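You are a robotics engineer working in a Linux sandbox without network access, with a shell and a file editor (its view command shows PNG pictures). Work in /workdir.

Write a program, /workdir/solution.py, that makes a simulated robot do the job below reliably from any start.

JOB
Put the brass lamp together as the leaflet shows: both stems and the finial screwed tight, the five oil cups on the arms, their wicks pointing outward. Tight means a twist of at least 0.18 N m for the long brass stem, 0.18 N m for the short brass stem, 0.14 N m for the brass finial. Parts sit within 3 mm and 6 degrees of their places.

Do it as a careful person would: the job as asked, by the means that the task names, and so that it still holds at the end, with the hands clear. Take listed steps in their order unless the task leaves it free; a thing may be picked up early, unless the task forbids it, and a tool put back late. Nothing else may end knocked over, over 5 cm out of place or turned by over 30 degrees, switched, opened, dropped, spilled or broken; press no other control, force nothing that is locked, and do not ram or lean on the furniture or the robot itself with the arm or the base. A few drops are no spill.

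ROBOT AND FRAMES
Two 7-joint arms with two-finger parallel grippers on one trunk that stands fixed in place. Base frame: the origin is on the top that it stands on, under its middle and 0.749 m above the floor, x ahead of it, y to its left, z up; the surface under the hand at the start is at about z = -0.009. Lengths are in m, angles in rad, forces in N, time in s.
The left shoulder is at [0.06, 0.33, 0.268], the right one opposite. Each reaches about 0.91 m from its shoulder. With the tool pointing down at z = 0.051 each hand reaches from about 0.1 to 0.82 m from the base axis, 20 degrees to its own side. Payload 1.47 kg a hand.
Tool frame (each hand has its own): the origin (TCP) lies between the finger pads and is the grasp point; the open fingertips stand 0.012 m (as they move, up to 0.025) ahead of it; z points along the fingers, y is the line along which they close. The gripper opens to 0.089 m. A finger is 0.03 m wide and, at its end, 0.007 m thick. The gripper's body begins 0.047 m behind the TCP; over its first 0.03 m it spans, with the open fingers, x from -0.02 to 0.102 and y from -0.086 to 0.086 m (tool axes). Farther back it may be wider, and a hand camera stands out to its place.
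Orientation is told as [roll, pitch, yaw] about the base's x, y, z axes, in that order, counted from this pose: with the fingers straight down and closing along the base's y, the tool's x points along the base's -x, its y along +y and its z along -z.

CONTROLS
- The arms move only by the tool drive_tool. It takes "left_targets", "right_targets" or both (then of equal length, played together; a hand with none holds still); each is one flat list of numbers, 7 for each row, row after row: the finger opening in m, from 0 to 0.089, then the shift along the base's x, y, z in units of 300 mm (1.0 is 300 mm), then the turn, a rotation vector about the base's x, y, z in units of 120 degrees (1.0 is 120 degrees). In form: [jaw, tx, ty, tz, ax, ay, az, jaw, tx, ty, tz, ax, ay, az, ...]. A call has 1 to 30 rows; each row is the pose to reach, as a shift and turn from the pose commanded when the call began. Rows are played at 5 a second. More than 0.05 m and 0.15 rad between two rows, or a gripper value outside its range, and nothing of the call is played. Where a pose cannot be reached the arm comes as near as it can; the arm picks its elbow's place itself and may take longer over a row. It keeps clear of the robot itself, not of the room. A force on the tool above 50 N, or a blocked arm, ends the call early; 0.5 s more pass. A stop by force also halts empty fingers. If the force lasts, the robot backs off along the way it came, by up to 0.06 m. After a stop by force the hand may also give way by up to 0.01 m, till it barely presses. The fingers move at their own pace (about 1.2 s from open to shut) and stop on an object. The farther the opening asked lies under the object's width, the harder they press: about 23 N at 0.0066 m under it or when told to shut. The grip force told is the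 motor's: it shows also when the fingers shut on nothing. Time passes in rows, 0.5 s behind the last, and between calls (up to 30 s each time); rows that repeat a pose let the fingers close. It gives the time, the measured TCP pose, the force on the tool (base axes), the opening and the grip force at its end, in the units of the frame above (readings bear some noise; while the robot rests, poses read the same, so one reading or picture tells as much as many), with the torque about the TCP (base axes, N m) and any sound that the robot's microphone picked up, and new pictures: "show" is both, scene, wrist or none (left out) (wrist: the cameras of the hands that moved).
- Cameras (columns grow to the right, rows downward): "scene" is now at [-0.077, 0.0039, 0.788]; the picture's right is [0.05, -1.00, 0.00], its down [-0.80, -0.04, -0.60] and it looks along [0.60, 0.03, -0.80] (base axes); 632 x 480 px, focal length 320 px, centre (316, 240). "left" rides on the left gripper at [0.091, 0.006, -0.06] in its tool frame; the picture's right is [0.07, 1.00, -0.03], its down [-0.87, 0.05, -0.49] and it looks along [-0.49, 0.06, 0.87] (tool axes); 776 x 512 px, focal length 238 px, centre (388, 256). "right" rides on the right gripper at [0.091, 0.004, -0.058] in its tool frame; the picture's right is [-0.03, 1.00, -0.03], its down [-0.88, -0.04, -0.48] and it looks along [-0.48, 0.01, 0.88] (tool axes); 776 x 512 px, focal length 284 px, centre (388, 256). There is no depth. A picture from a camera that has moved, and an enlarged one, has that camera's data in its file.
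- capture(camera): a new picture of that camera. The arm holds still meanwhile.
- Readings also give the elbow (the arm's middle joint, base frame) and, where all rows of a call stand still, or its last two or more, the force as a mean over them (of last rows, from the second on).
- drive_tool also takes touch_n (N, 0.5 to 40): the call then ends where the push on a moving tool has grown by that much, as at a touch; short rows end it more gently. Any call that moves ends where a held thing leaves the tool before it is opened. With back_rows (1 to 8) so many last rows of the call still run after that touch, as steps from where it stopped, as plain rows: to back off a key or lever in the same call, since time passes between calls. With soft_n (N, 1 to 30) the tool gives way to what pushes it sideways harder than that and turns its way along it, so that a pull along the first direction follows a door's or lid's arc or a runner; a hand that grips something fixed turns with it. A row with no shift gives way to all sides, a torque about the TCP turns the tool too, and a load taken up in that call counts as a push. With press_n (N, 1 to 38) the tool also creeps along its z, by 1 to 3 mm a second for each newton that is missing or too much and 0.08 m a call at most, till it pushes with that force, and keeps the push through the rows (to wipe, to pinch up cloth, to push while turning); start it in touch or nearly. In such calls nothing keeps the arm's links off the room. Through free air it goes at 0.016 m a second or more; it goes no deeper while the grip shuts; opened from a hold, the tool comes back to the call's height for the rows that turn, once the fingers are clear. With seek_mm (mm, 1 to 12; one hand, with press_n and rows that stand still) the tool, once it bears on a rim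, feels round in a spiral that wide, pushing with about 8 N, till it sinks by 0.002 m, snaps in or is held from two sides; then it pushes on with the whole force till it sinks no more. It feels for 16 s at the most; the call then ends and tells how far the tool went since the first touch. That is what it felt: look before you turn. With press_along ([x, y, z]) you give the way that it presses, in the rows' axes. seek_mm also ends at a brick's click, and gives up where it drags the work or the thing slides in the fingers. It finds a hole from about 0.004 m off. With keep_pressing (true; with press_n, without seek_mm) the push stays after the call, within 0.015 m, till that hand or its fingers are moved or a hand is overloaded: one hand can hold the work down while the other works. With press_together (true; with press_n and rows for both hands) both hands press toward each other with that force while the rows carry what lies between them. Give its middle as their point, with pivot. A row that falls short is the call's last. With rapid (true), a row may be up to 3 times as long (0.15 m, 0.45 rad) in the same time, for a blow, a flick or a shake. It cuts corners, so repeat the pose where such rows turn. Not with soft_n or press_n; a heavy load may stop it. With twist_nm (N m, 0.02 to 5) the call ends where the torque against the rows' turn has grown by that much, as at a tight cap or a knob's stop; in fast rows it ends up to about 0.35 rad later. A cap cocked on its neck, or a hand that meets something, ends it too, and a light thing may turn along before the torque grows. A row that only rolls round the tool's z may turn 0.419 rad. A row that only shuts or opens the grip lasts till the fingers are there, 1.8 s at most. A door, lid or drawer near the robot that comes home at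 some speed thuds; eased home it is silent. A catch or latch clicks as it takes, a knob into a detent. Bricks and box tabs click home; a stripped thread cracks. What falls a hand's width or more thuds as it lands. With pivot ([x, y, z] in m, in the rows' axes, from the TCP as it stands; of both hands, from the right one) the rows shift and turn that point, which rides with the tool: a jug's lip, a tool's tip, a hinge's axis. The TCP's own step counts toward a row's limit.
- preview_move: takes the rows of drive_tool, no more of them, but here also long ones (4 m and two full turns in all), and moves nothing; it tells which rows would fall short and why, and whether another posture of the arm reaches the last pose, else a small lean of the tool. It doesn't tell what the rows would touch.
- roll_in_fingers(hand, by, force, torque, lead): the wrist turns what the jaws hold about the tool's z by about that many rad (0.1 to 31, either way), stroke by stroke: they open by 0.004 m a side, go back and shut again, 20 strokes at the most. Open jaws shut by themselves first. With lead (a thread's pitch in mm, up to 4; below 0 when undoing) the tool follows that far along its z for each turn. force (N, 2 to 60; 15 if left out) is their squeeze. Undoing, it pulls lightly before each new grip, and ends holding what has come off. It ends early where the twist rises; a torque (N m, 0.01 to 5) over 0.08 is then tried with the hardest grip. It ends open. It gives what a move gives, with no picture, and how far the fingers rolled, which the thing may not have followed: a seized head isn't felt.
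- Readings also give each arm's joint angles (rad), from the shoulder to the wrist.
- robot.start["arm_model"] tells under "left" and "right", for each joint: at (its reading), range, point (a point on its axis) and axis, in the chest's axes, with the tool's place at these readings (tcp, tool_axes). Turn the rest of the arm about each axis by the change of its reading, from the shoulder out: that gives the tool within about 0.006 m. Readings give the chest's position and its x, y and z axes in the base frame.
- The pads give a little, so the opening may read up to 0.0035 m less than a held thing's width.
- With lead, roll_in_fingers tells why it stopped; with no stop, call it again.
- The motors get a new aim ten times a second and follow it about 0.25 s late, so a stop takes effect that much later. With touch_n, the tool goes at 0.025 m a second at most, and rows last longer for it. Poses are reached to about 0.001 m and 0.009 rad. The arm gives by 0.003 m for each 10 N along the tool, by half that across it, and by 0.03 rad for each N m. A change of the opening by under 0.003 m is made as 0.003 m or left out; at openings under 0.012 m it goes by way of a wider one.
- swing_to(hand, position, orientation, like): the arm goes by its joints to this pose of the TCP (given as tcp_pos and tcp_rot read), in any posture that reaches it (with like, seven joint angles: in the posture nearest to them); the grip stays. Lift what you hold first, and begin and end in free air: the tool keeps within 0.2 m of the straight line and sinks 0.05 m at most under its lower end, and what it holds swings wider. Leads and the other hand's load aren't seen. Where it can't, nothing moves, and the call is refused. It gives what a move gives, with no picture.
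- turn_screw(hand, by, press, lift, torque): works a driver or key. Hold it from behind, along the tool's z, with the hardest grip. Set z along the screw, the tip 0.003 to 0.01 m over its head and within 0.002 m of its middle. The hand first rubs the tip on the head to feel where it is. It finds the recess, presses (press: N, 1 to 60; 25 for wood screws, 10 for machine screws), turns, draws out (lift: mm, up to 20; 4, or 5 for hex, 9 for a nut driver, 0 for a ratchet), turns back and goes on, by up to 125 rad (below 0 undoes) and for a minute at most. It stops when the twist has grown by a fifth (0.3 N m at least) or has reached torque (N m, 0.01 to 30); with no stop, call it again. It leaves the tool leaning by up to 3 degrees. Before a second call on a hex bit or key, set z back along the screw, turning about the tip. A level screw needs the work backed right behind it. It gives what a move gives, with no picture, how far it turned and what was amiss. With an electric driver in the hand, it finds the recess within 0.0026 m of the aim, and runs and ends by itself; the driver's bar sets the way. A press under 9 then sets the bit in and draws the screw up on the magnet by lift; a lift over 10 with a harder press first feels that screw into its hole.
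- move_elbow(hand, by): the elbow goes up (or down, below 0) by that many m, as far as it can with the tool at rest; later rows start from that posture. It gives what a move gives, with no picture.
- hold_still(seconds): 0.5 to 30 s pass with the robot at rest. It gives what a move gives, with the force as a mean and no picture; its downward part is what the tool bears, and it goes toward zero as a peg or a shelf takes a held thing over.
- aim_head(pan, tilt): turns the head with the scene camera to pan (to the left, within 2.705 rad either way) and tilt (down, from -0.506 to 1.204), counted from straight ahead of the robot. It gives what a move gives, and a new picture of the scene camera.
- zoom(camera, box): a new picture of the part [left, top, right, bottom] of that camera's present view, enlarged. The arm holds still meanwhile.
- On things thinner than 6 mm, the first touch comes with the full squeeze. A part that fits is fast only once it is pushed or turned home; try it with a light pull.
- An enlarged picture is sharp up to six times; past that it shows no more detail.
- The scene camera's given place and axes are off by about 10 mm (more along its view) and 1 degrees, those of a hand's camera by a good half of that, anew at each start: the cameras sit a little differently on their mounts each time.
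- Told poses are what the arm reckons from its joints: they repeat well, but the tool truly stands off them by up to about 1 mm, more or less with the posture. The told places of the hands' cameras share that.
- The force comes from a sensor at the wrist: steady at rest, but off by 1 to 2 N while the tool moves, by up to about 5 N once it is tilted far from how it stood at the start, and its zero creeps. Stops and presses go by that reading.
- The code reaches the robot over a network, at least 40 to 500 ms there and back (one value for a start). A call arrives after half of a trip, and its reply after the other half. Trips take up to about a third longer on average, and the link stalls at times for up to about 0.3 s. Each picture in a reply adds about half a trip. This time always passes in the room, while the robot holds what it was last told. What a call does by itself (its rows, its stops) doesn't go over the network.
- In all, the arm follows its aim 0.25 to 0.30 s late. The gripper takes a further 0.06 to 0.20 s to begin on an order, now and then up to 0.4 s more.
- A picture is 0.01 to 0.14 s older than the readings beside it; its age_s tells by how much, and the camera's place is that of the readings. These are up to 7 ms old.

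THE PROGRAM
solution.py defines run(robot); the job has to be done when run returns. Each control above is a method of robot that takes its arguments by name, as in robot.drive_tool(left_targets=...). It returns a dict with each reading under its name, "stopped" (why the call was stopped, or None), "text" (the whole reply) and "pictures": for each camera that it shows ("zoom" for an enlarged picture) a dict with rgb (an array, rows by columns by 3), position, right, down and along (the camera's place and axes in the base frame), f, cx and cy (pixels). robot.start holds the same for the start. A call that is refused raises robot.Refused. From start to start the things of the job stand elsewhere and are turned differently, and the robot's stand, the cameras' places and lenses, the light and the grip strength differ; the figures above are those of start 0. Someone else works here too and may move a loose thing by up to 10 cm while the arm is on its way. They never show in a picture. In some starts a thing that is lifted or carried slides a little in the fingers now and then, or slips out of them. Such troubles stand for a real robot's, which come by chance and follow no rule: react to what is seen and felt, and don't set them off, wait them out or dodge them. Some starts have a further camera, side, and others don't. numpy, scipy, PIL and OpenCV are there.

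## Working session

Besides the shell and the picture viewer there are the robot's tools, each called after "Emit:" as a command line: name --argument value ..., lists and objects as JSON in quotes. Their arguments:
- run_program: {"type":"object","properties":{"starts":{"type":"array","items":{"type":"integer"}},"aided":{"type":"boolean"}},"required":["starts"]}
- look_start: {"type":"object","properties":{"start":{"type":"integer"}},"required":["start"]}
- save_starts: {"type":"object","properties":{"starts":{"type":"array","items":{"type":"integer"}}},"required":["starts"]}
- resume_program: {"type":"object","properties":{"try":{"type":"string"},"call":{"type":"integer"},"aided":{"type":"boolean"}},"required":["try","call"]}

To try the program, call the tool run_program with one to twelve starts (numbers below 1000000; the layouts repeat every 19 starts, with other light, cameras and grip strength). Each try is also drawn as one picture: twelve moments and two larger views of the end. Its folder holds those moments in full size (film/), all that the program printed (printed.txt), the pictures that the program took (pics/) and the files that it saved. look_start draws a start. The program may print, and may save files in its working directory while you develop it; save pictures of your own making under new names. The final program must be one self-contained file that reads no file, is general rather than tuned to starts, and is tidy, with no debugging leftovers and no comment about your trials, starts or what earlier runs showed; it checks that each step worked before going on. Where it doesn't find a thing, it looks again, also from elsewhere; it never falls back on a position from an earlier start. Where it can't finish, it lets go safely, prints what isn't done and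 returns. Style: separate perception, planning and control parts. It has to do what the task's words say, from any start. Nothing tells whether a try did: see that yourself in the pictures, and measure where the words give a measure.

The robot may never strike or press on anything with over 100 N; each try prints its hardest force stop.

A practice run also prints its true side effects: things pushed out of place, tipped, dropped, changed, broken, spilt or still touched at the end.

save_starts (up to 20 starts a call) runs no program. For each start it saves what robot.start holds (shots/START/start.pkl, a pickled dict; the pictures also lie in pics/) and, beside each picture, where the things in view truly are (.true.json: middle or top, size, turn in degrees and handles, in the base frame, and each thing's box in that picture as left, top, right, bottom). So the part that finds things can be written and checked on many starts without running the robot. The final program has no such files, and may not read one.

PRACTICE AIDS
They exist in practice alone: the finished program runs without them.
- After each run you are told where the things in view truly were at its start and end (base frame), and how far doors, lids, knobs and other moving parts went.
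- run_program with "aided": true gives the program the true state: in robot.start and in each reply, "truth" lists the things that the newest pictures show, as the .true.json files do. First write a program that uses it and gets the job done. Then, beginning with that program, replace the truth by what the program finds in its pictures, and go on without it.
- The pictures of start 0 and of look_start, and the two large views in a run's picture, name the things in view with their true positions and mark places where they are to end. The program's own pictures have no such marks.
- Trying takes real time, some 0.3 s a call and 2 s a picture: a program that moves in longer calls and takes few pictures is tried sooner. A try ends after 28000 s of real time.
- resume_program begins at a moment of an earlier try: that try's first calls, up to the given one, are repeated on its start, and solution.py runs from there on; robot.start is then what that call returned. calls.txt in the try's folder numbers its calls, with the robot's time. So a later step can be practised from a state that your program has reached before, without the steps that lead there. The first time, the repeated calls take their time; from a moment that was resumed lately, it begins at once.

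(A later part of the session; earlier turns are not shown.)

View /workdir/tmp/v.png

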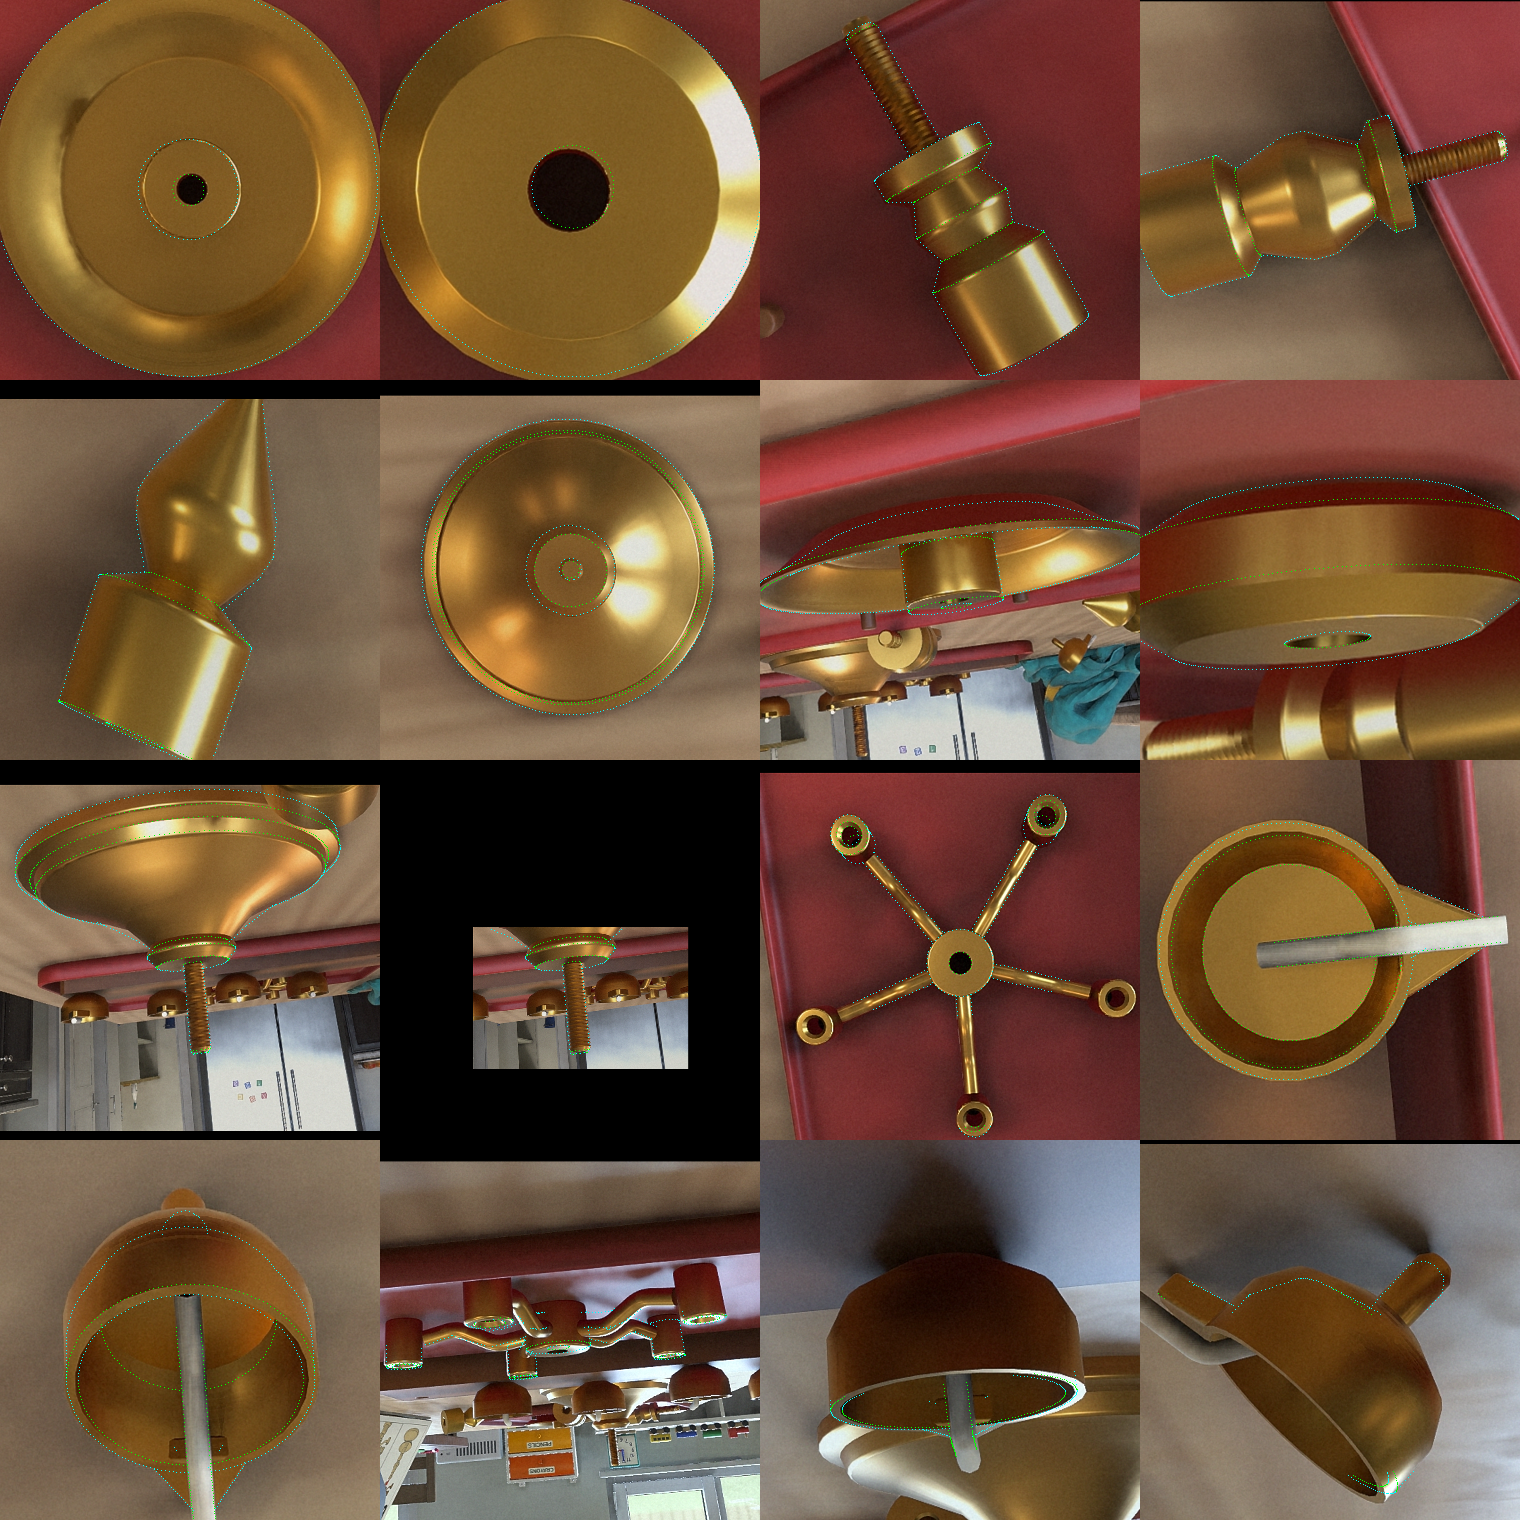

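```bash
cd /workdir && ls -la . src exp tmp runs && cat src/00_head.py src/10_shapes.py
```

```text
.:
total 60
drwxr-xr-x  9 agent agent 4096 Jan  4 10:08 .
drwxr-xr-x 22 root  root  4096 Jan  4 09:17 ..
-rw-r--r--  1 agent agent 1115 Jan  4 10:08 dev.py
drwxr-xr-x  2 agent agent 4096 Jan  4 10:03 exp
-rw-r--r--  1 agent agent  299 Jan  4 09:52 last.py
drwxr-xr-x  2 agent agent 4096 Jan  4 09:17 pics
drwxr-xr-x 14 agent agent 4096 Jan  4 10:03 runs
drwxr-xr-x 62 agent agent 4096 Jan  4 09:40 shots
-rw-r--r--  1 agent agent 6148 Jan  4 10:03 solution.py
drwxr-xr-x  2 agent agent 4096 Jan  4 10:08 src
drwxr-xr-x  3 agent agent 4096 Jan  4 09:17 start0
drwxr-xr-x  2 agent agent 4096 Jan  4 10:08 tmp
-rw-r--r--  1 agent agent 1203 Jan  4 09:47 tools_truth.py

exp:
total 44
drwxr-xr-x 2 agent agent 4096 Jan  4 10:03 .
drwxr-xr-x 9 agent agent 4096 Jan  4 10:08 ..
-rw-r--r-- 1 agent agent 5310 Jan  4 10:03 base.py
-rw-r--r-- 1 agent agent  340 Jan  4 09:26 e1.py
-rw-r--r-- 1 agent agent 1125 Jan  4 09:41 e2.py
-rw-r--r-- 1 agent agent 2436 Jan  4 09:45 e3.py
-rw-r--r-- 1 agent agent 1995 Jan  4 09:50 e4.py
-rw-r--r-- 1 agent agent 1424 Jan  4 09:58 e5.py
-rw-r--r-- 1 agent agent 1358 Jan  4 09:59 e6.py
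-rw-r--r-- 1 agent agent  838 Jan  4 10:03 e7.py

runs:
total 56
drwxr-xr-x 14 agent agent 4096 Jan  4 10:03 .
drwxr-xr-x  9 agent agent 4096 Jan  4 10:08 ..
drwxr-xr-x  4 agent agent 4096 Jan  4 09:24 002_start1
drwxr-xr-x  4 agent agent 4096 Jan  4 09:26 003_start0
drwxr-xr-x  4 agent agent 4096 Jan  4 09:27 003_start2
drwxr-xr-x  4 agent agent 4096 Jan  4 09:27 003_start3
drwxr-xr-x  4 agent agent 4096 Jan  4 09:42 006_start1
drwxr-xr-x  3 agent agent 4096 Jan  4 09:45 007_start1
drwxr-xr-x  4 agent agent 4096 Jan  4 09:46 008_start1
drwxr-xr-x  4 agent agent 4096 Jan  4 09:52 009_start1
drwxr-xr-x  4 agent agent 4096 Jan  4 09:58 010_start1
drwxr-xr-x  4 agent agent 4096 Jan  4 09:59 011_start1
drwxr-xr-x  4 agent agent 4096 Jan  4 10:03 012_start1
drwxr-xr-x  4 agent agent 4096 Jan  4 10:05 013_start1

src:
total 40
drwxr-xr-x 2 agent agent  4096 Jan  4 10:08 .
drwxr-xr-x 9 agent agent  4096 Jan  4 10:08 ..
-rw-r--r-- 1 agent agent  2610 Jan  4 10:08 00_head.py
-rw-r--r-- 1 agent agent 13395 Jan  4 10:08 10_shapes.py
-rw-r--r-- 1 agent agent  9783 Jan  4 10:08 20_fit.py

tmp:
total 14240
drwxr-xr-x 2 agent agent    4096 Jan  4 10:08 .
drwxr-xr-x 9 agent agent    4096 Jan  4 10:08 ..
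-rw-r--r-- 1 agent agent     614 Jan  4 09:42 a.py
-rw-r--r-- 1 agent agent      19 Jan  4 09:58 az.txt
-rw-r--r-- 1 agent agent    2085 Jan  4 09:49 ba.py
-rw-r--r-- 1 agent agent     309 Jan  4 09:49 cal1.pkl
-rw-r--r-- 1 agent agent    1139 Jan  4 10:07 col.py
-rw-r--r-- 1 agent agent     712 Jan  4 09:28 leaf.py
-rw-r--r-- 1 agent agent    1572 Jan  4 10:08 m1.py
-rw-r--r-- 1 agent agent    1692 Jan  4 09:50 prof.py
-rw-r--r-- 1 agent agent 4887527 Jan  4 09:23 scene_a.png
-rw-r--r-- 1 agent agent 5172200 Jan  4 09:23 scene_b.png
-rw-r--r-- 1 agent agent 3170806 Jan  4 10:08 v.png
-rw-r--r-- 1 agent agent 1302237 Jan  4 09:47 w.png
"""Puts the five-wick brass lamp together with two arms.

The file has five parts:
  shapes      what the lamp's parts, the trays, the leaflet and the hands look like
  perception  finds these shapes in the hand cameras' pictures and fits them to the edges
  planning    arm kinematics, clearances, paths and grasps
  control     the calls to the robot
  job         the steps of the leaflet, each with its checks and its second tries
Lengths are in metres; the drawings of the shapes are in millimetres.
"""
import itertools
from dataclasses import dataclass, field
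from functools import cached_property, lru_cache

import cv2
import numpy as np
from scipy import fft
from scipy.spatial.transform import Rotation

MM = 0.001
UP = np.array([0.0, 0.0, 1.0])
HANDS = ("left", "right")
FINGERS_DOWN = np.diag([-1.0, 1.0, -1.0])


def norm(v):
    return np.linalg.norm(v, axis=-1)


def unit(v):
    v = np.asarray(v, float)
    return v / np.maximum(norm(v), 1e-12)[..., None]


def turn(vector):
    """The rotation matrix of a rotation vector."""
    return cv2.Rodrigues(np.asarray(vector, float))[0]


def turn_vector(matrix):
    return Rotation.from_matrix(matrix).as_rotvec()


def turn_y(angle):
    return turn([0.0, angle, 0.0])


def turn_z(angle):
    return turn([0.0, 0.0, angle])


def angle_between(a, b):
    return np.arctan2(norm(np.cross(a, b)), np.dot(a, b))


def turn_onto(a, b):
    """The least rotation that takes direction a to direction b."""
    return turn(unit(np.cross(a, b)) * angle_between(a, b))


def heading(v):
    return np.arctan2(v[1], v[0])


def wrap(angle):
    return (angle + np.pi) % (2 * np.pi) - np.pi


def circle(count):
    return np.arange(count) * 2 * np.pi / count


class Pose:
    """A rigid placement: axes R (as columns) and origin p."""

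    def __init__(self, R=None, p=(0.0, 0.0, 0.0)):
        self.R = np.eye(3) if R is None else np.array(R, float)
        self.p = np.array(p, float)

    def __matmul__(self, other):
        return Pose(self.R @ other.R, self.R @ other.p + self.p)

    def inverse(self):
        return Pose(self.R.T, -self.p @ self.R)

    def out(self, points):
        return np.asarray(points) @ self.R.T + self.p

    def into(self, points):
        return (np.asarray(points) - self.p) @ self.R

    def shifted(self, shift):
        return Pose(self.R, self.p + shift)

    def turned(self, R, about):
        return Pose(R @ self.R, R @ (self.p - about) + about)

    @property
    def z(self):
        return self.R[:, 2]

    @property
    def tilt(self):
        return float(np.arccos(np.clip(self.R[2, 2], -1, 1)))
# ======================================================================================
# Shapes
# ======================================================================================
# A solid tells the signed distance of points from it, points on its skin, and its outline
# as seen from an eye: rows of a point, the direction across the edge there (outward on a
# silhouette) and a sign: 1 on a silhouette of brass, 0 on any other edge.


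def segment_distance(points, a, b):
    along = np.clip((points - a) @ (b - a) / ((b - a) @ (b - a)), 0, 1)
    return norm(points - a - along[..., None] * (b - a))


def spaced(a, b, spacing):
    """Evenly spread points between a and b."""
    count = max(1, round(norm(b - a) / spacing))
    return a + np.outer((np.arange(count) + 0.5) / count, b - a)


def outline_rows(points, across, sign):
    rows = np.empty((len(points), 7))
    rows[:, :3], rows[:, 3:6], rows[:, 6] = points, across, sign
    return rows


def revolve(r, z, angles):
    return np.stack(np.broadcast_arrays(r * np.cos(angles), r * np.sin(angles), z), -1)


class Lathe:
    """A turned brass solid; its profile of (radius, height) runs counter-clockwise."""

    CELL, MARGIN, CREASE = 0.2 * MM, 15 * MM, np.radians(38)
    brass = True

    def __init__(self, *profile):
        self.profile = np.array(profile, float) * MM
        steps = unit(np.diff(self.profile, axis=0))
        self.normals = np.stack([steps[:, 1], -steps[:, 0]], 1)
        low, high = self.profile[:, 1].min(), self.profile[:, 1].max()
        self.centre = np.array([0, 0, (low + high) / 2])
        self.radius = norm(self.profile - self.centre[1:]).max()
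        self.corner = np.array([0, low - self.MARGIN])

    @cached_property
    def _field(self):
        cells = (self.profile - self.corner) / self.CELL
        size = (cells.max(0) + self.MARGIN / self.CELL).astype(int)
        inside = np.zeros(size[::-1], np.uint8)
        cv2.fillPoly(inside, [np.round(cells * 16).astype(np.int32)], 1, shift=4)
        outer = cv2.distanceTransform(1 - inside, cv2.DIST_L2, cv2.DIST_MASK_PRECISE)
        inner = cv2.distanceTransform(inside, cv2.DIST_L2, cv2.DIST_MASK_PRECISE)
        return (outer - inner + inside) * self.CELL

    def distance(self, points):
        r = np.hypot(points[..., 0], points[..., 1]) / self.CELL + 0.5
        z = (points[..., 2] - self.corner[1]) / self.CELL + 0.5
        row, column = z.clip(0, self._field.shape[0] - 1), r.clip(0, self._field.shape[1] - 1)
        beyond = np.hypot(z - row, r - column) * self.CELL
        return self._field[row.astype(int), column.astype(int)] + beyond

    def skin(self, spacing):
        rings = [self.profile] + [spaced(a, b, spacing) for a, b in itertools.pairwise(self.profile)
                                  if norm(b - a) > spacing]
        return np.vstack([revolve(r, z, circle(int(2 * np.pi * r / spacing) + 1))
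                          for r, z in np.vstack(rings)])

    def outline(self, eye, spacing):
        reach, bearing = np.hypot(eye[0], eye[1]) + 1e-9, heading(eye)
        rows = []
        for (a, b), (nr, nz) in zip(itertools.pairwise(self.profile), self.normals):
            offset = nr * a[0] - nz * (eye[2] - a[1])
            if nr > 0 and abs(offset) < nr * reach:
                r, z = spaced(a, b, spacing).T
                for side in (-1, 1):
                    angle = bearing + side * np.arccos(offset / (nr * reach))
                    rows.append(outline_rows(revolve(r, z, angle), revolve(nr, nz, angle), 1))
        counts = (2 * np.pi * self.profile[1:-1, 0] / spacing).astype(int) + 1
        ring = np.repeat(np.arange(len(counts)), counts)
        angles = np.concatenate([circle(count) for count in counts])
        points = revolve(*self.profile[ring + 1].T, angles)
        before, after = (revolve(*self.normals[ring + i].T, angles) for i in (0, 1))
        facing = [((eye - points) * normal).sum(1) > 0 for normal in (before, after)]
        convex = (np.cross(after, before) * revolve(1, 0, angles + np.pi / 2)).sum(1) > 0
        silhouette = (facing[0] != facing[1]) & convex
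        crease = facing[0] & facing[1] & ((before * after).sum(1) < np.cos(self.CREASE))
        across = unit(np.cross(revolve(1, 0, angles + np.pi / 2), eye - points))
        across *= np.sign((across * (before + after)).sum(1) + 1e-12)[:, None]
        rows.append(outline_rows(points, across, silhouette)[silhouette | crease])
        return np.vstack(rows)


class Rod:
    """A round rod along a line with bends."""

    def __init__(self, thickness, *line, brass=True):
        self.half, self.line, self.brass = thickness * MM / 2, np.array(line, float) * MM, brass
        self.centre = (self.line.min(0) + self.line.max(0)) / 2
        self.radius = norm(self.line - self.centre).max() + self.half

    def distance(self, points):
        pieces = [segment_distance(points, a, b) for a, b in itertools.pairwise(self.line)]
        return np.min(pieces, 0) - self.half

    def skin(self, spacing):
        points = []
        for a, b in itertools.pairwise(self.line):
            ring = revolve(self.half, 0, circle(int(2 * np.pi * self.half / spacing) + 3))
            middle = np.vstack([a, spaced(a, b, spacing), b])
            points.append((middle[:, None] + ring @ turn_onto(UP, b - a).T).reshape(-1, 3))
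        return np.vstack(points)

    def outline(self, eye, spacing):
        rows = []
        for a, b in itertools.pairwise(self.line):
            middle, side = spaced(a, b, spacing), unit(np.cross(b - a, eye - a))
            rows += [outline_rows(middle + self.half * way, way, self.brass) for way in (side, -side)]
        return np.vstack(rows)


class Block:
    """A box, given by its spans along x, y and z."""

    brass = False

    def __init__(self, x, y, z):
        self.spans = np.sort(np.array([x, y, z], float)) * MM
        self.centre, self.half = self.spans.mean(1), np.ptp(self.spans, axis=1) / 2
        self.radius = norm(self.half)

    def distance(self, points):
        over = np.abs(points - self.centre) - self.half
        return norm(np.maximum(over, 0)) + np.minimum(over.max(-1), 0)

    def skin(self, spacing):
        ticks = [np.linspace(a, b, int((b - a) / spacing) + 2) for a, b in self.spans]
        points = np.stack(np.meshgrid(*ticks), -1).reshape(-1, 3)
        return points[self.distance(points) > -1e-9]

    def outline(self, eye, spacing):
        rows, axes = [np.empty((0, 7))], np.eye(3)
        for i, s, t in itertools.product(range(3), (-1, 1), (-1, 1)):
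            first, second = s * axes[i - 1], t * axes[i - 2]
            middle = self.centre + (first + second) * self.half
            if (first @ (eye - middle) > 0) != (second @ (eye - middle) > 0):
                points = spaced(middle - axes[i] * self.half, middle + axes[i] * self.half, spacing)
                across = unit(np.cross(axes[i], eye - middle))
                rows.append(outline_rows(points, across * np.sign(across @ (first + second)), 0))
        return np.vstack(rows)


class Shape:
    """Solids, each at its place. A piece is a solid or a shape, alone or paired with a pose."""

    def __init__(self, *pieces):
        self.solids = []
        for piece in pieces:
            piece, pose = piece if isinstance(piece, tuple) else (piece, Pose())
            inner = piece.solids if isinstance(piece, Shape) else [(piece, Pose())]
            self.solids += [(solid, pose @ place) for solid, place in inner]

    def distance(self, points):
        return np.min([solid.distance(pose.into(points)) for solid, pose in self.solids], 0)

    @lru_cache(None)
    def skin(self, spacing):
        return np.vstack([pose.out(solid.skin(spacing)) for solid, pose in self.solids])

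    @cached_property
    def centre(self):
        points = self.skin(10 * MM)
        return (points.min(0) + points.max(0)) / 2

    @cached_property
    def radius(self):
        return norm(self.skin(10 * MM) - self.centre).max()

    def hides(self, points, eye, margin):
        """Which of the points have this shape, grown by the margin, between them and the eye."""
        rays, hidden = unit(eye - points), np.zeros(len(points), bool)
        for solid, pose in self.solids:
            offset = pose.out(solid.centre) - points
            along, radius = (offset * rays).sum(1), solid.radius + max(margin, 0)
            chord = np.sqrt(np.maximum(radius ** 2 - (offset ** 2).sum(1) + along ** 2, 0))
            near = np.maximum(along - chord, MM)
            far = np.minimum(along + chord, norm(eye - points) - 30 * MM)
            hit = np.flatnonzero((far > near) & ~hidden)
            if len(hit):
                step = 1.3 * MM if isinstance(solid, Lathe) else 3 * MM
                stops = np.linspace(near[hit], far[hit], min(int(2 * radius / step) + 2, 80))
                samples = pose.into(points[hit]) + stops[..., None] * (rays[hit] @ pose.R)
                hidden[hit] = solid.distance(samples.astype(np.float32)).min(0) < margin
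        return hidden

    def outline(self, eye, spacing):
        rows = []
        for solid, pose in self.solids:
            own = solid.outline(pose.into(eye), spacing)
            rows.append(outline_rows(pose.out(own[:, :3]), own[:, 3:6] @ pose.R.T, own[:, 6]))
        rows = np.vstack(rows)
        return rows[~self.hides(rows[:, :3], eye, -0.25 * MM)]


ARM_LENGTH = 63.0 * MM
ARM_PLACES = [Pose(turn_z(angle), revolve(ARM_LENGTH, 0, angle)) for angle in circle(5)]
SOCKET = Lathe((0, 2), (7, 2), (7, 18), (4.8, 18), (3.4, 16.5), (3.4, 5), (0, 5))
ARM = Rod(6, (-51, 0, 7), (-43, 0, 9), (-35, 0, 10), (-20, 0, 4), (-7, 0, 7))
SHAPES = {
    "foot": Shape(Lathe((0, 0), (65, 0), (65, 5), (60, 7), (58, 11), (40, 18), (24, 28), (15, 35),
                        (17.5, 38), (14, 42), (3.7, 42), (3.7, 74), (2.9, 75), (0, 75))),
    "dish": Shape(Lathe((4.4, 0), (38, 0), (52, 8), (56.5, 10), (56.5, 12), (51, 10), (37, 3),
                        (14, 3), (14, 20), (4.4, 20), (4.4, 0))),
    "long stem": Shape(Lathe((0, 14), (4.2, 14), (4.2, 1), (5.2, 0), (15.2, 0), (15.2, 20), (11, 24),
                             (15.5, 37), (15.5, 42), (9, 54), (14, 58), (14, 63), (3.7, 63),
                             (3.7, 88.4), (2.9, 89.4), (0, 89.4))),
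    "collar": Shape(Lathe((4.4, 0), (16, 0), (21, 3.5), (21, 10.5), (16, 14), (4.4, 14), (4.4, 0))),
    "short stem": Shape(Lathe((0, 14), (4.2, 14), (4.2, 1), (5.2, 0), (14, 0), (14, 21), (9, 26),
                              (11.3, 33), (8, 40), (13, 43), (13, 48), (3.7, 48), (3.7, 76),
                              (2.9, 77), (0, 77))),
    "wheel": Shape(Lathe((4.4, 0), (13, 0), (13, 16), (4.4, 16), (4.4, 0)),
                   *[(Shape(ARM, SOCKET), place) for place in ARM_PLACES]),
    "finial": Shape(Lathe((0, 14), (4.2, 14), (4.2, 1), (5.2, 0), (13.5, 0), (13.5, 20.5), (6.8, 24),
                          (10.8, 31), (11.8, 35), (10.3, 40), (0.8, 57), (0, 57))),
    "cup": Shape(Lathe((0, 0), (2, 0), (3, 1.5), (3, 11), (4, 11), (13, 15), (16, 21), (16, 27),
                       (14.5, 27), (14.5, 21), (11.5, 17), (0, 17)),
                 Rod(4, (15, -5, 25), (24.5, 0, 25), (15, 5, 25)),
                 Rod(3.2, (-2, 0, 19), (7, 0, 21), (13, 0, 28.5), (27, 0, 28.7), brass=False)),
}


def fingertip_reach(gap):
    """How far the fingertips stand ahead of the TCP: the fingers swing on links."""
    return np.sqrt((55 * MM) ** 2 - (gap / 2 - 8.9 * MM) ** 2) - 30 * MM


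@lru_cache(None)
def finger_shape(gap):
    inner, tip = gap / 2 / MM, fingertip_reach(gap) / MM
    return Shape(*[Block((-15, 15), (side * inner, side * (inner + 7)), (tip - 37, tip))
                   for side in (-1, 1)])


@lru_cache(None)
def hand_shape(gap):
    """Fingers, knuckles, body and camera in the tool frame."""
    inner, tip = gap / 2 / MM, fingertip_reach(gap) / MM
    pieces = [finger_shape(gap), Block((-21, 21), (-52, 52), (-77, -46)),
              Block((-56, 38), (-52, 52), (-160, -77)), Block((74, 108), (-22, 22), (-82, -46)),
              Block((38, 74), (-8, 8), (-115, -70))]
    for side in (-1, 1):
        pieces += [Block((-15, 15), (side * inner, side * (inner + 12)), (tip - 45, tip - 11)),
                   Block((-18, 18), (side * (inner + 1), side * (inner + 22)), (-47, tip - 40)),
                   Block((-12, 12), (side * (inner + 22), side * (inner + 47)), (-78, tip - 52))]
    return Shape(*pieces)


@dataclass(eq=False)
class Body:
    """A shape at its place and size, with how well the pictures bear that out (0 to 1)."""

    name: str
    shape: Shape
    pose: Pose
    scale: float = 1.0
    support: float = 0.0
    views: list = field(default_factory=list)

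    def at(self, pose):
        return Body(self.name, self.shape, pose, self.scale)

    def point(self, local):
        return self.pose.out(np.asarray(local) * self.scale)

    def local(self, points):
        return self.pose.into(points) / self.scale

    def distance(self, points):
        return self.shape.distance(self.local(points)) * self.scale

    def skin(self, spacing):
        return self.point(self.shape.skin(spacing))

    @property
    def centre(self):
        return self.point(self.shape.centre)

    @property
    def radius(self):
        return self.shape.radius * self.scale

    @property
    def lowest(self):
        return self.skin(3 * MM)[:, 2].min()
```

```bash
cd /workdir && cat src/20_fit.py dev.py tmp/m1.py
```

```text
# ======================================================================================
# Perception
# ======================================================================================


class View:
    """A picture of a hand camera. Its mount is the error of the camera's told place."""

    def __init__(self, picture, hand, mounts, blockers):
        self.rgb, self.f = picture["rgb"], picture["f"]
        self.middle = np.array([picture["cx"], picture["cy"]]) - 0.5
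        self.size = np.array(self.rgb.shape[1::-1])
        axes = np.stack([picture["right"], picture["down"], picture["along"]], 1)
        self.told = Pose(turn(turn_vector(axes)), picture["position"])
        self.hand, self.mounts, self.blockers = hand, mounts, blockers

    @property
    def camera(self):
        return self.told @ self.mounts[self.hand]

    @cached_property
    def levels(self):
        """Brightness, yellowness and redness as logarithms, at full size and halved repeatedly."""
        image, levels = cv2.GaussianBlur(self.rgb.astype(np.float32), (0, 0), 0.7), []
        for _ in range(4):
            red, green, blue = cv2.split(np.log(image + 12))
            levels.append(cv2.merge([np.log(image.mean(2) + 25), green - blue, red - green]))
            image = cv2.pyrDown(image)
        return levels

    def pixels(self, points, camera=None):
        local = (camera or self.camera).into(points)
        return self.middle + self.f * local[..., :2] / np.maximum(local[..., 2:], MM)

    def holds(self, pixels, border=2):
        return ((pixels >= border) & (pixels < self.size - 1 - border)).all(-1)

    def sample(self, pixels, step=1.0):
        """The three channels at a grid of pixels that lie about one step apart."""
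        level = int(np.clip(np.log2(step) + 0.4, 0, 3))
        grid = (pixels / 2 ** level).clip(-1e4, 1e4).astype(np.float32)
        return cv2.remap(self.levels[level], grid, None, cv2.INTER_LINEAR, borderMode=cv2.BORDER_REPLICATE)

    def pixel_size(self, point):
        return self.camera.into(point)[2] / self.f

    def sees(self, points, others=(), camera=None):
        """Which points are in the picture, with no hand and none of the other bodies before them."""
        camera = camera or self.camera
        seen = self.holds(self.pixels(points, camera))
        for body in [*self.blockers, *others]:
            margin = 2 * MM if body in self.blockers else 0.3 * MM
            seen[seen] = ~body.shape.hides(body.local(points[seen]), body.local(camera.p), margin)
        return seen


class Edges:
    """The edges that a picture shows across a body's expected outline, up to a reach from it."""

    STEPS = 9

    def __init__(self, body, view, camera, others, reach):
        self.body, self.view = body, view
        self.grain = max(view.pixel_size(body.centre), 0.05 * MM)
        spacing = max(1.5 * self.grain, body.radius / 40, reach / 3)
        rows = body.shape.outline(body.local(camera.p), spacing)
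        rows = rows[view.sees(body.point(rows[:, :3]), others, camera)]
        self.local, self.count = rows[:, :3], len(rows)
        if not self.count:
            return
        points = body.point(self.local)
        self.start = view.pixels(points, camera)
        along = np.cross(rows[:, 3:6] @ body.pose.R.T, unit(points - camera.p))
        along = unit(view.pixels(points + 0.1 * MM * along, camera) - self.start)
        self.across = along[:, ::-1] * [-1, 1]
        self.step = max(0.8, reach / self.grain / self.STEPS)
        offsets = np.arange(-self.STEPS - 2, self.STEPS + 3) * self.step
        line = self.start[:, None] + offsets[:, None] * self.across[:, None]
        left, middle, right = (view.sample(line + side * self.step * along[:, None], self.step)
                               for side in (-1.5, 0, 1.5))
        mean = (left + middle + right) / 3
        slope, drift = mean[:, 2:] - mean[:, :-2], (right - left)[:, 1:-1] / 1.5
        slope[..., 1] *= 1 - 0.7 * rows[:, 6:] * np.sign(slope[..., 1])
        height = norm(slope)
        low, peak, high = height[:, :-2], height[:, 1:-1], height[:, 2:]
        clear = np.maximum(peak - 1.2 * norm(drift)[:, 1:-1] - 0.01, 0) * (peak > low) * (peak >= high)
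        self.strength = clear ** 2 / (clear ** 2 + 0.1 ** 2)
        between = (high - low) / np.maximum(2 * (2 * peak - low - high), 1e-6)
        self.offsets = offsets[2:-2] + between.clip(-0.5, 0.5) * self.step

    def misfit(self, camera, blur):
        """For each outline point: its place, the way across its edge, how far the picture's edge
        lies that way, and how sure that is."""
        points = self.body.point(self.local)
        moved = ((self.view.pixels(points, camera) - self.start) * self.across).sum(1)
        apart = self.offsets - moved[:, None]
        weights = self.strength * np.exp(-0.5 * (apart / max(blur / self.grain, 0.8)) ** 2)
        apart = (weights ** 2 * apart).sum(1) / ((weights ** 2).sum(1) + 1e-12)
        local = camera.into(points)
        slope = np.column_stack([self.across, -(self.across * local[:, :2]).sum(1) / local[:, 2]])
        apart *= local[:, 2] / self.view.f / norm(slope)
        return points, unit(slope) @ camera.R.T, apart, weights.max(1)


FREE = (10 * MM, 10 * MM, 10 * MM, 0.3, 0.3, 0.3)
RESTING = (10 * MM, 10 * MM, 2 * MM, 0.2, 0.2, 0.3)
LEVEL = (10 * MM, 10 * MM, 2 * MM, 0.002, 0.002, 0.2)
FIXED = (0.02 * MM, 0.02 * MM, 0.02 * MM, 1e-4, 1e-4, 1e-4)


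class Fit:
    """Moves bodies till their outlines lie on the edges in some views.

    Each body comes with the doubt in its pose: three shifts and three turns about the base's axes.
    Each view may shift a little, since an arm knows its place only so well. With calibrate, the
    cameras' mounts and the size of the brass parts are fitted too."""

    VIEW_DOUBT, MOUNT_DOUBT, SCALE_DOUBT = 0.5 * MM, (6 * MM,) * 3 + (0.012,) * 3, 0.05

    def __init__(self, doubts, views, others=(), calibrate=False):
        self.bodies, self.views, self.others = list(doubts), views, list(others)
        self.first = [(body.pose, body.centre, body.scale) for body in self.bodies]
        self.mounts, self.calibrate = views[0].mounts, calibrate
        self.first_mounts = dict(self.mounts)
        shared = np.r_[self.SCALE_DOUBT, self.MOUNT_DOUBT * 2] * (1 if calibrate else 1e-4)
        self.prior = np.concatenate([shared, *doubts.values(), [self.VIEW_DOUBT] * 3 * len(views)]) ** -2.0
        self.x = np.zeros(len(self.prior))

    def _mount_slots(self, hand):
        return 1 + 6 * HANDS.index(hand) + np.arange(6)

    def _body_slots(self, body):
        return 13 + 6 * self.bodies.index(body) + np.arange(6)

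    def _view_slots(self, view):
        return 13 + 6 * len(self.bodies) + 3 * self.views.index(view) + np.arange(3)

    def _camera(self, view):
        return view.camera.shifted(self.x[self._view_slots(view)])

    def _apply(self):
        for hand in HANDS if self.calibrate else ():
            change = self.x[self._mount_slots(hand)]
            self.mounts[hand] = self.first_mounts[hand] @ Pose(turn(change[3:]), change[:3])
        for body, (pose, centre, scale) in zip(self.bodies, self.first):
            change = self.x[self._body_slots(body)]
            body.pose = pose.turned(turn(change[3:]), centre).shifted(change[:3])
            body.scale = scale * (1 + self.x[0] * (body.name in SHAPES))

    def _find_edges(self, reach):
        found = []
        for body, view in itertools.product(self.bodies, self.views):
            camera = self._camera(view)
            if body.name == "fingers" and view not in body.views:
                continue
            if not view.holds(view.pixels(body.centre), -body.radius / abs(view.pixel_size(body.centre))):
                continue
            others = [other for other in self.bodies + self.others if other is not body and
                      segment_distance(other.centre, body.centre, camera.p) < body.radius + other.radius]
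            found.append(Edges(body, view, camera, [o for o in others if o.name != "fingers"], reach))
        return [edges for edges in found if edges.count > 8]

    def _improve(self, blur):
        matrix, vector = np.diag(self.prior), -self.prior * self.x
        for edges in self.edges:
            body, camera = edges.body, self._camera(edges.view)
            points, way, apart, weight = edges.misfit(camera, blur)
            rows = np.column_stack([
                (way * (points - body.pose.p)).sum(1) * (body.name in SHAPES),
                -way @ camera.R, -np.cross(points - camera.p, way) @ camera.R,
                way, np.cross(points - body.centre, way), -way])
            slots = np.r_[0, self._mount_slots(edges.view.hand), self._body_slots(body),
                          self._view_slots(edges.view)]
            weighted = rows.T * weight / (edges.grain ** 2 + blur ** 2)
            matrix[np.ix_(slots, slots)] += weighted @ rows
            vector[slots] += weighted @ apart
        self.x += np.linalg.solve(matrix, vector)
        self._apply()

    def run(self, reaches=(6 * MM, 3 * MM, 1.5 * MM)):
        for reach in reaches:
            self.edges = self._find_edges(reach)
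            for share in (0.5, 0.45, 0.4, 0.33, 0.27, 0.2, 0.2):
                self._improve(share * reach)
        for body in self.bodies:
            body.support = self.support(body)
        return self

    def support(self, body, view=None):
        """The share of the body's visible outline that lies on an edge, in one view or in all."""
        weights = [edges.misfit(self._camera(edges.view), 0.5 * MM)[3] for edges in self.edges
                   if edges.body is body and view in (None, edges.view)]
        return float(sum(w.sum() for w in weights) / (sum(map(len, weights)) + 5))
import glob,sys,pickle,time
sys.path.insert(0,'/workdir')
from tools_truth import *
for _f in sorted(glob.glob('/workdir/src/*.py')): exec(compile(open(_f).read(),_f,'exec'))
np.set_printoptions(precision=4,suppress=True,linewidth=200)
def overlay(view,bodies,crop=None,size=400,camera=None,pad=1.15):
    """crop round the first body, outline points drawn"""
    camera=camera or view.camera
    if crop is False: M=np.array([[1.,0,0],[0,1,0]]); wh=tuple(view.size)
    else:
        P,rad=crop or (bodies[0].centre,bodies[0].radius*pad)
        c=view.pixels(P); k=size/2/(rad/view.pixel_size(P)); M=np.array([[k,0,size/2-k*c[0]],[0,k,size/2-k*c[1]]]); wh=(size,size)
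    im=cv2.warpAffine(view.rgb,M,wh,flags=cv2.INTER_CUBIC)
    for b in bodies:
        r=b.shape.outline(b.local(camera.p),max(view.pixel_size(b.centre)/M[0,0]*4,.3*MM)); P=b.point(r[:,:3]); ok=view.sees(P,[o for o in bodies if o is not b],camera)
        for (u,v),s in zip(view.pixels(P[ok],camera)@M[:,:2].T+M[:,2],r[ok,6]):
            if 0<=u<wh[0]-1 and 0<=v<wh[1]-1: im[int(v+.5),int(u+.5)]=(0,255,255) if s else (0,255,0)
    return im
exec(open('/workdir/dev.py').read())
X=pickle.load(open('tmp/cal1.pkl','rb'))
mounts={h:Pose(turn(X[h][3:6]),X[h][:3]) for h in HANDS}
S=pickle.load(open('runs/008_start1/data.pkl','rb'))['shots']; W=pickle.load(open('runs/006_start1/data.pkl','rb'))['shots']
mk=lambda s:View(s['cam'],s['h'],mounts,[Body('hand',hand_shape(s['gap']),Pose(s['pose'][1],s['pose'][0]))])
V={s['tag']:mk(s) for s in S}; WV=[mk(s) for s in W]
def B(n,c,yaw=0,tilt=0,roll=0):
    R=turn_z(np.radians(yaw))@turn_y(np.radians(tilt))@turn_z(np.radians(roll)); return Body(n,SHAPES[n],Pose(R,np.array(c)-R@SHAPES[n].centre))
bodies=dict(foot=B('foot',[.612,.05,.034]),dish=B('dish',[.562,-.278,.01]),collar=B('collar',[.661,-.253,.007]),wheel=B('wheel',[.57,.386,.009],18+18),
 cup=B('cup',[.593,.239,.019],-89),loose=B('cup',[.412,.253,.005],178,47),long=B('long stem',[.578,-.088,.013],-69,88),short=B('short stem',[.683,-.172,.014],23,91),finial=B('finial',[.452,-.081,.008],-28,97),
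 c2=B('cup',[.648,.276,.019],-89),c3=B('cup',[.537,.275,.019],-89))
tags=[t for t in V if t.split('_')[0] in bodies]
views=[V[t] for t in tags]+WV
if __name__=='__main__':
    t=time.time(); F=Fit({b:FREE for b in bodies.values()},views,calibrate=True).run((6*MM,4*MM,3*MM,1.5*MM)); print(time.time()-t)
    for n,b in bodies.items(): print(n,b.centre,round(np.degrees(b.pose.tilt),1),round(b.support,2),round(b.scale,3))
    for h in HANDS: print(mounts[h].p*1e3,np.degrees(turn_vector(mounts[h].R)))
    sheet([overlay(V[t],[bodies[t.split('_')[0]]],size=380,pad=1.0,camera=F._camera(V[t])) for t in tags],4)
```

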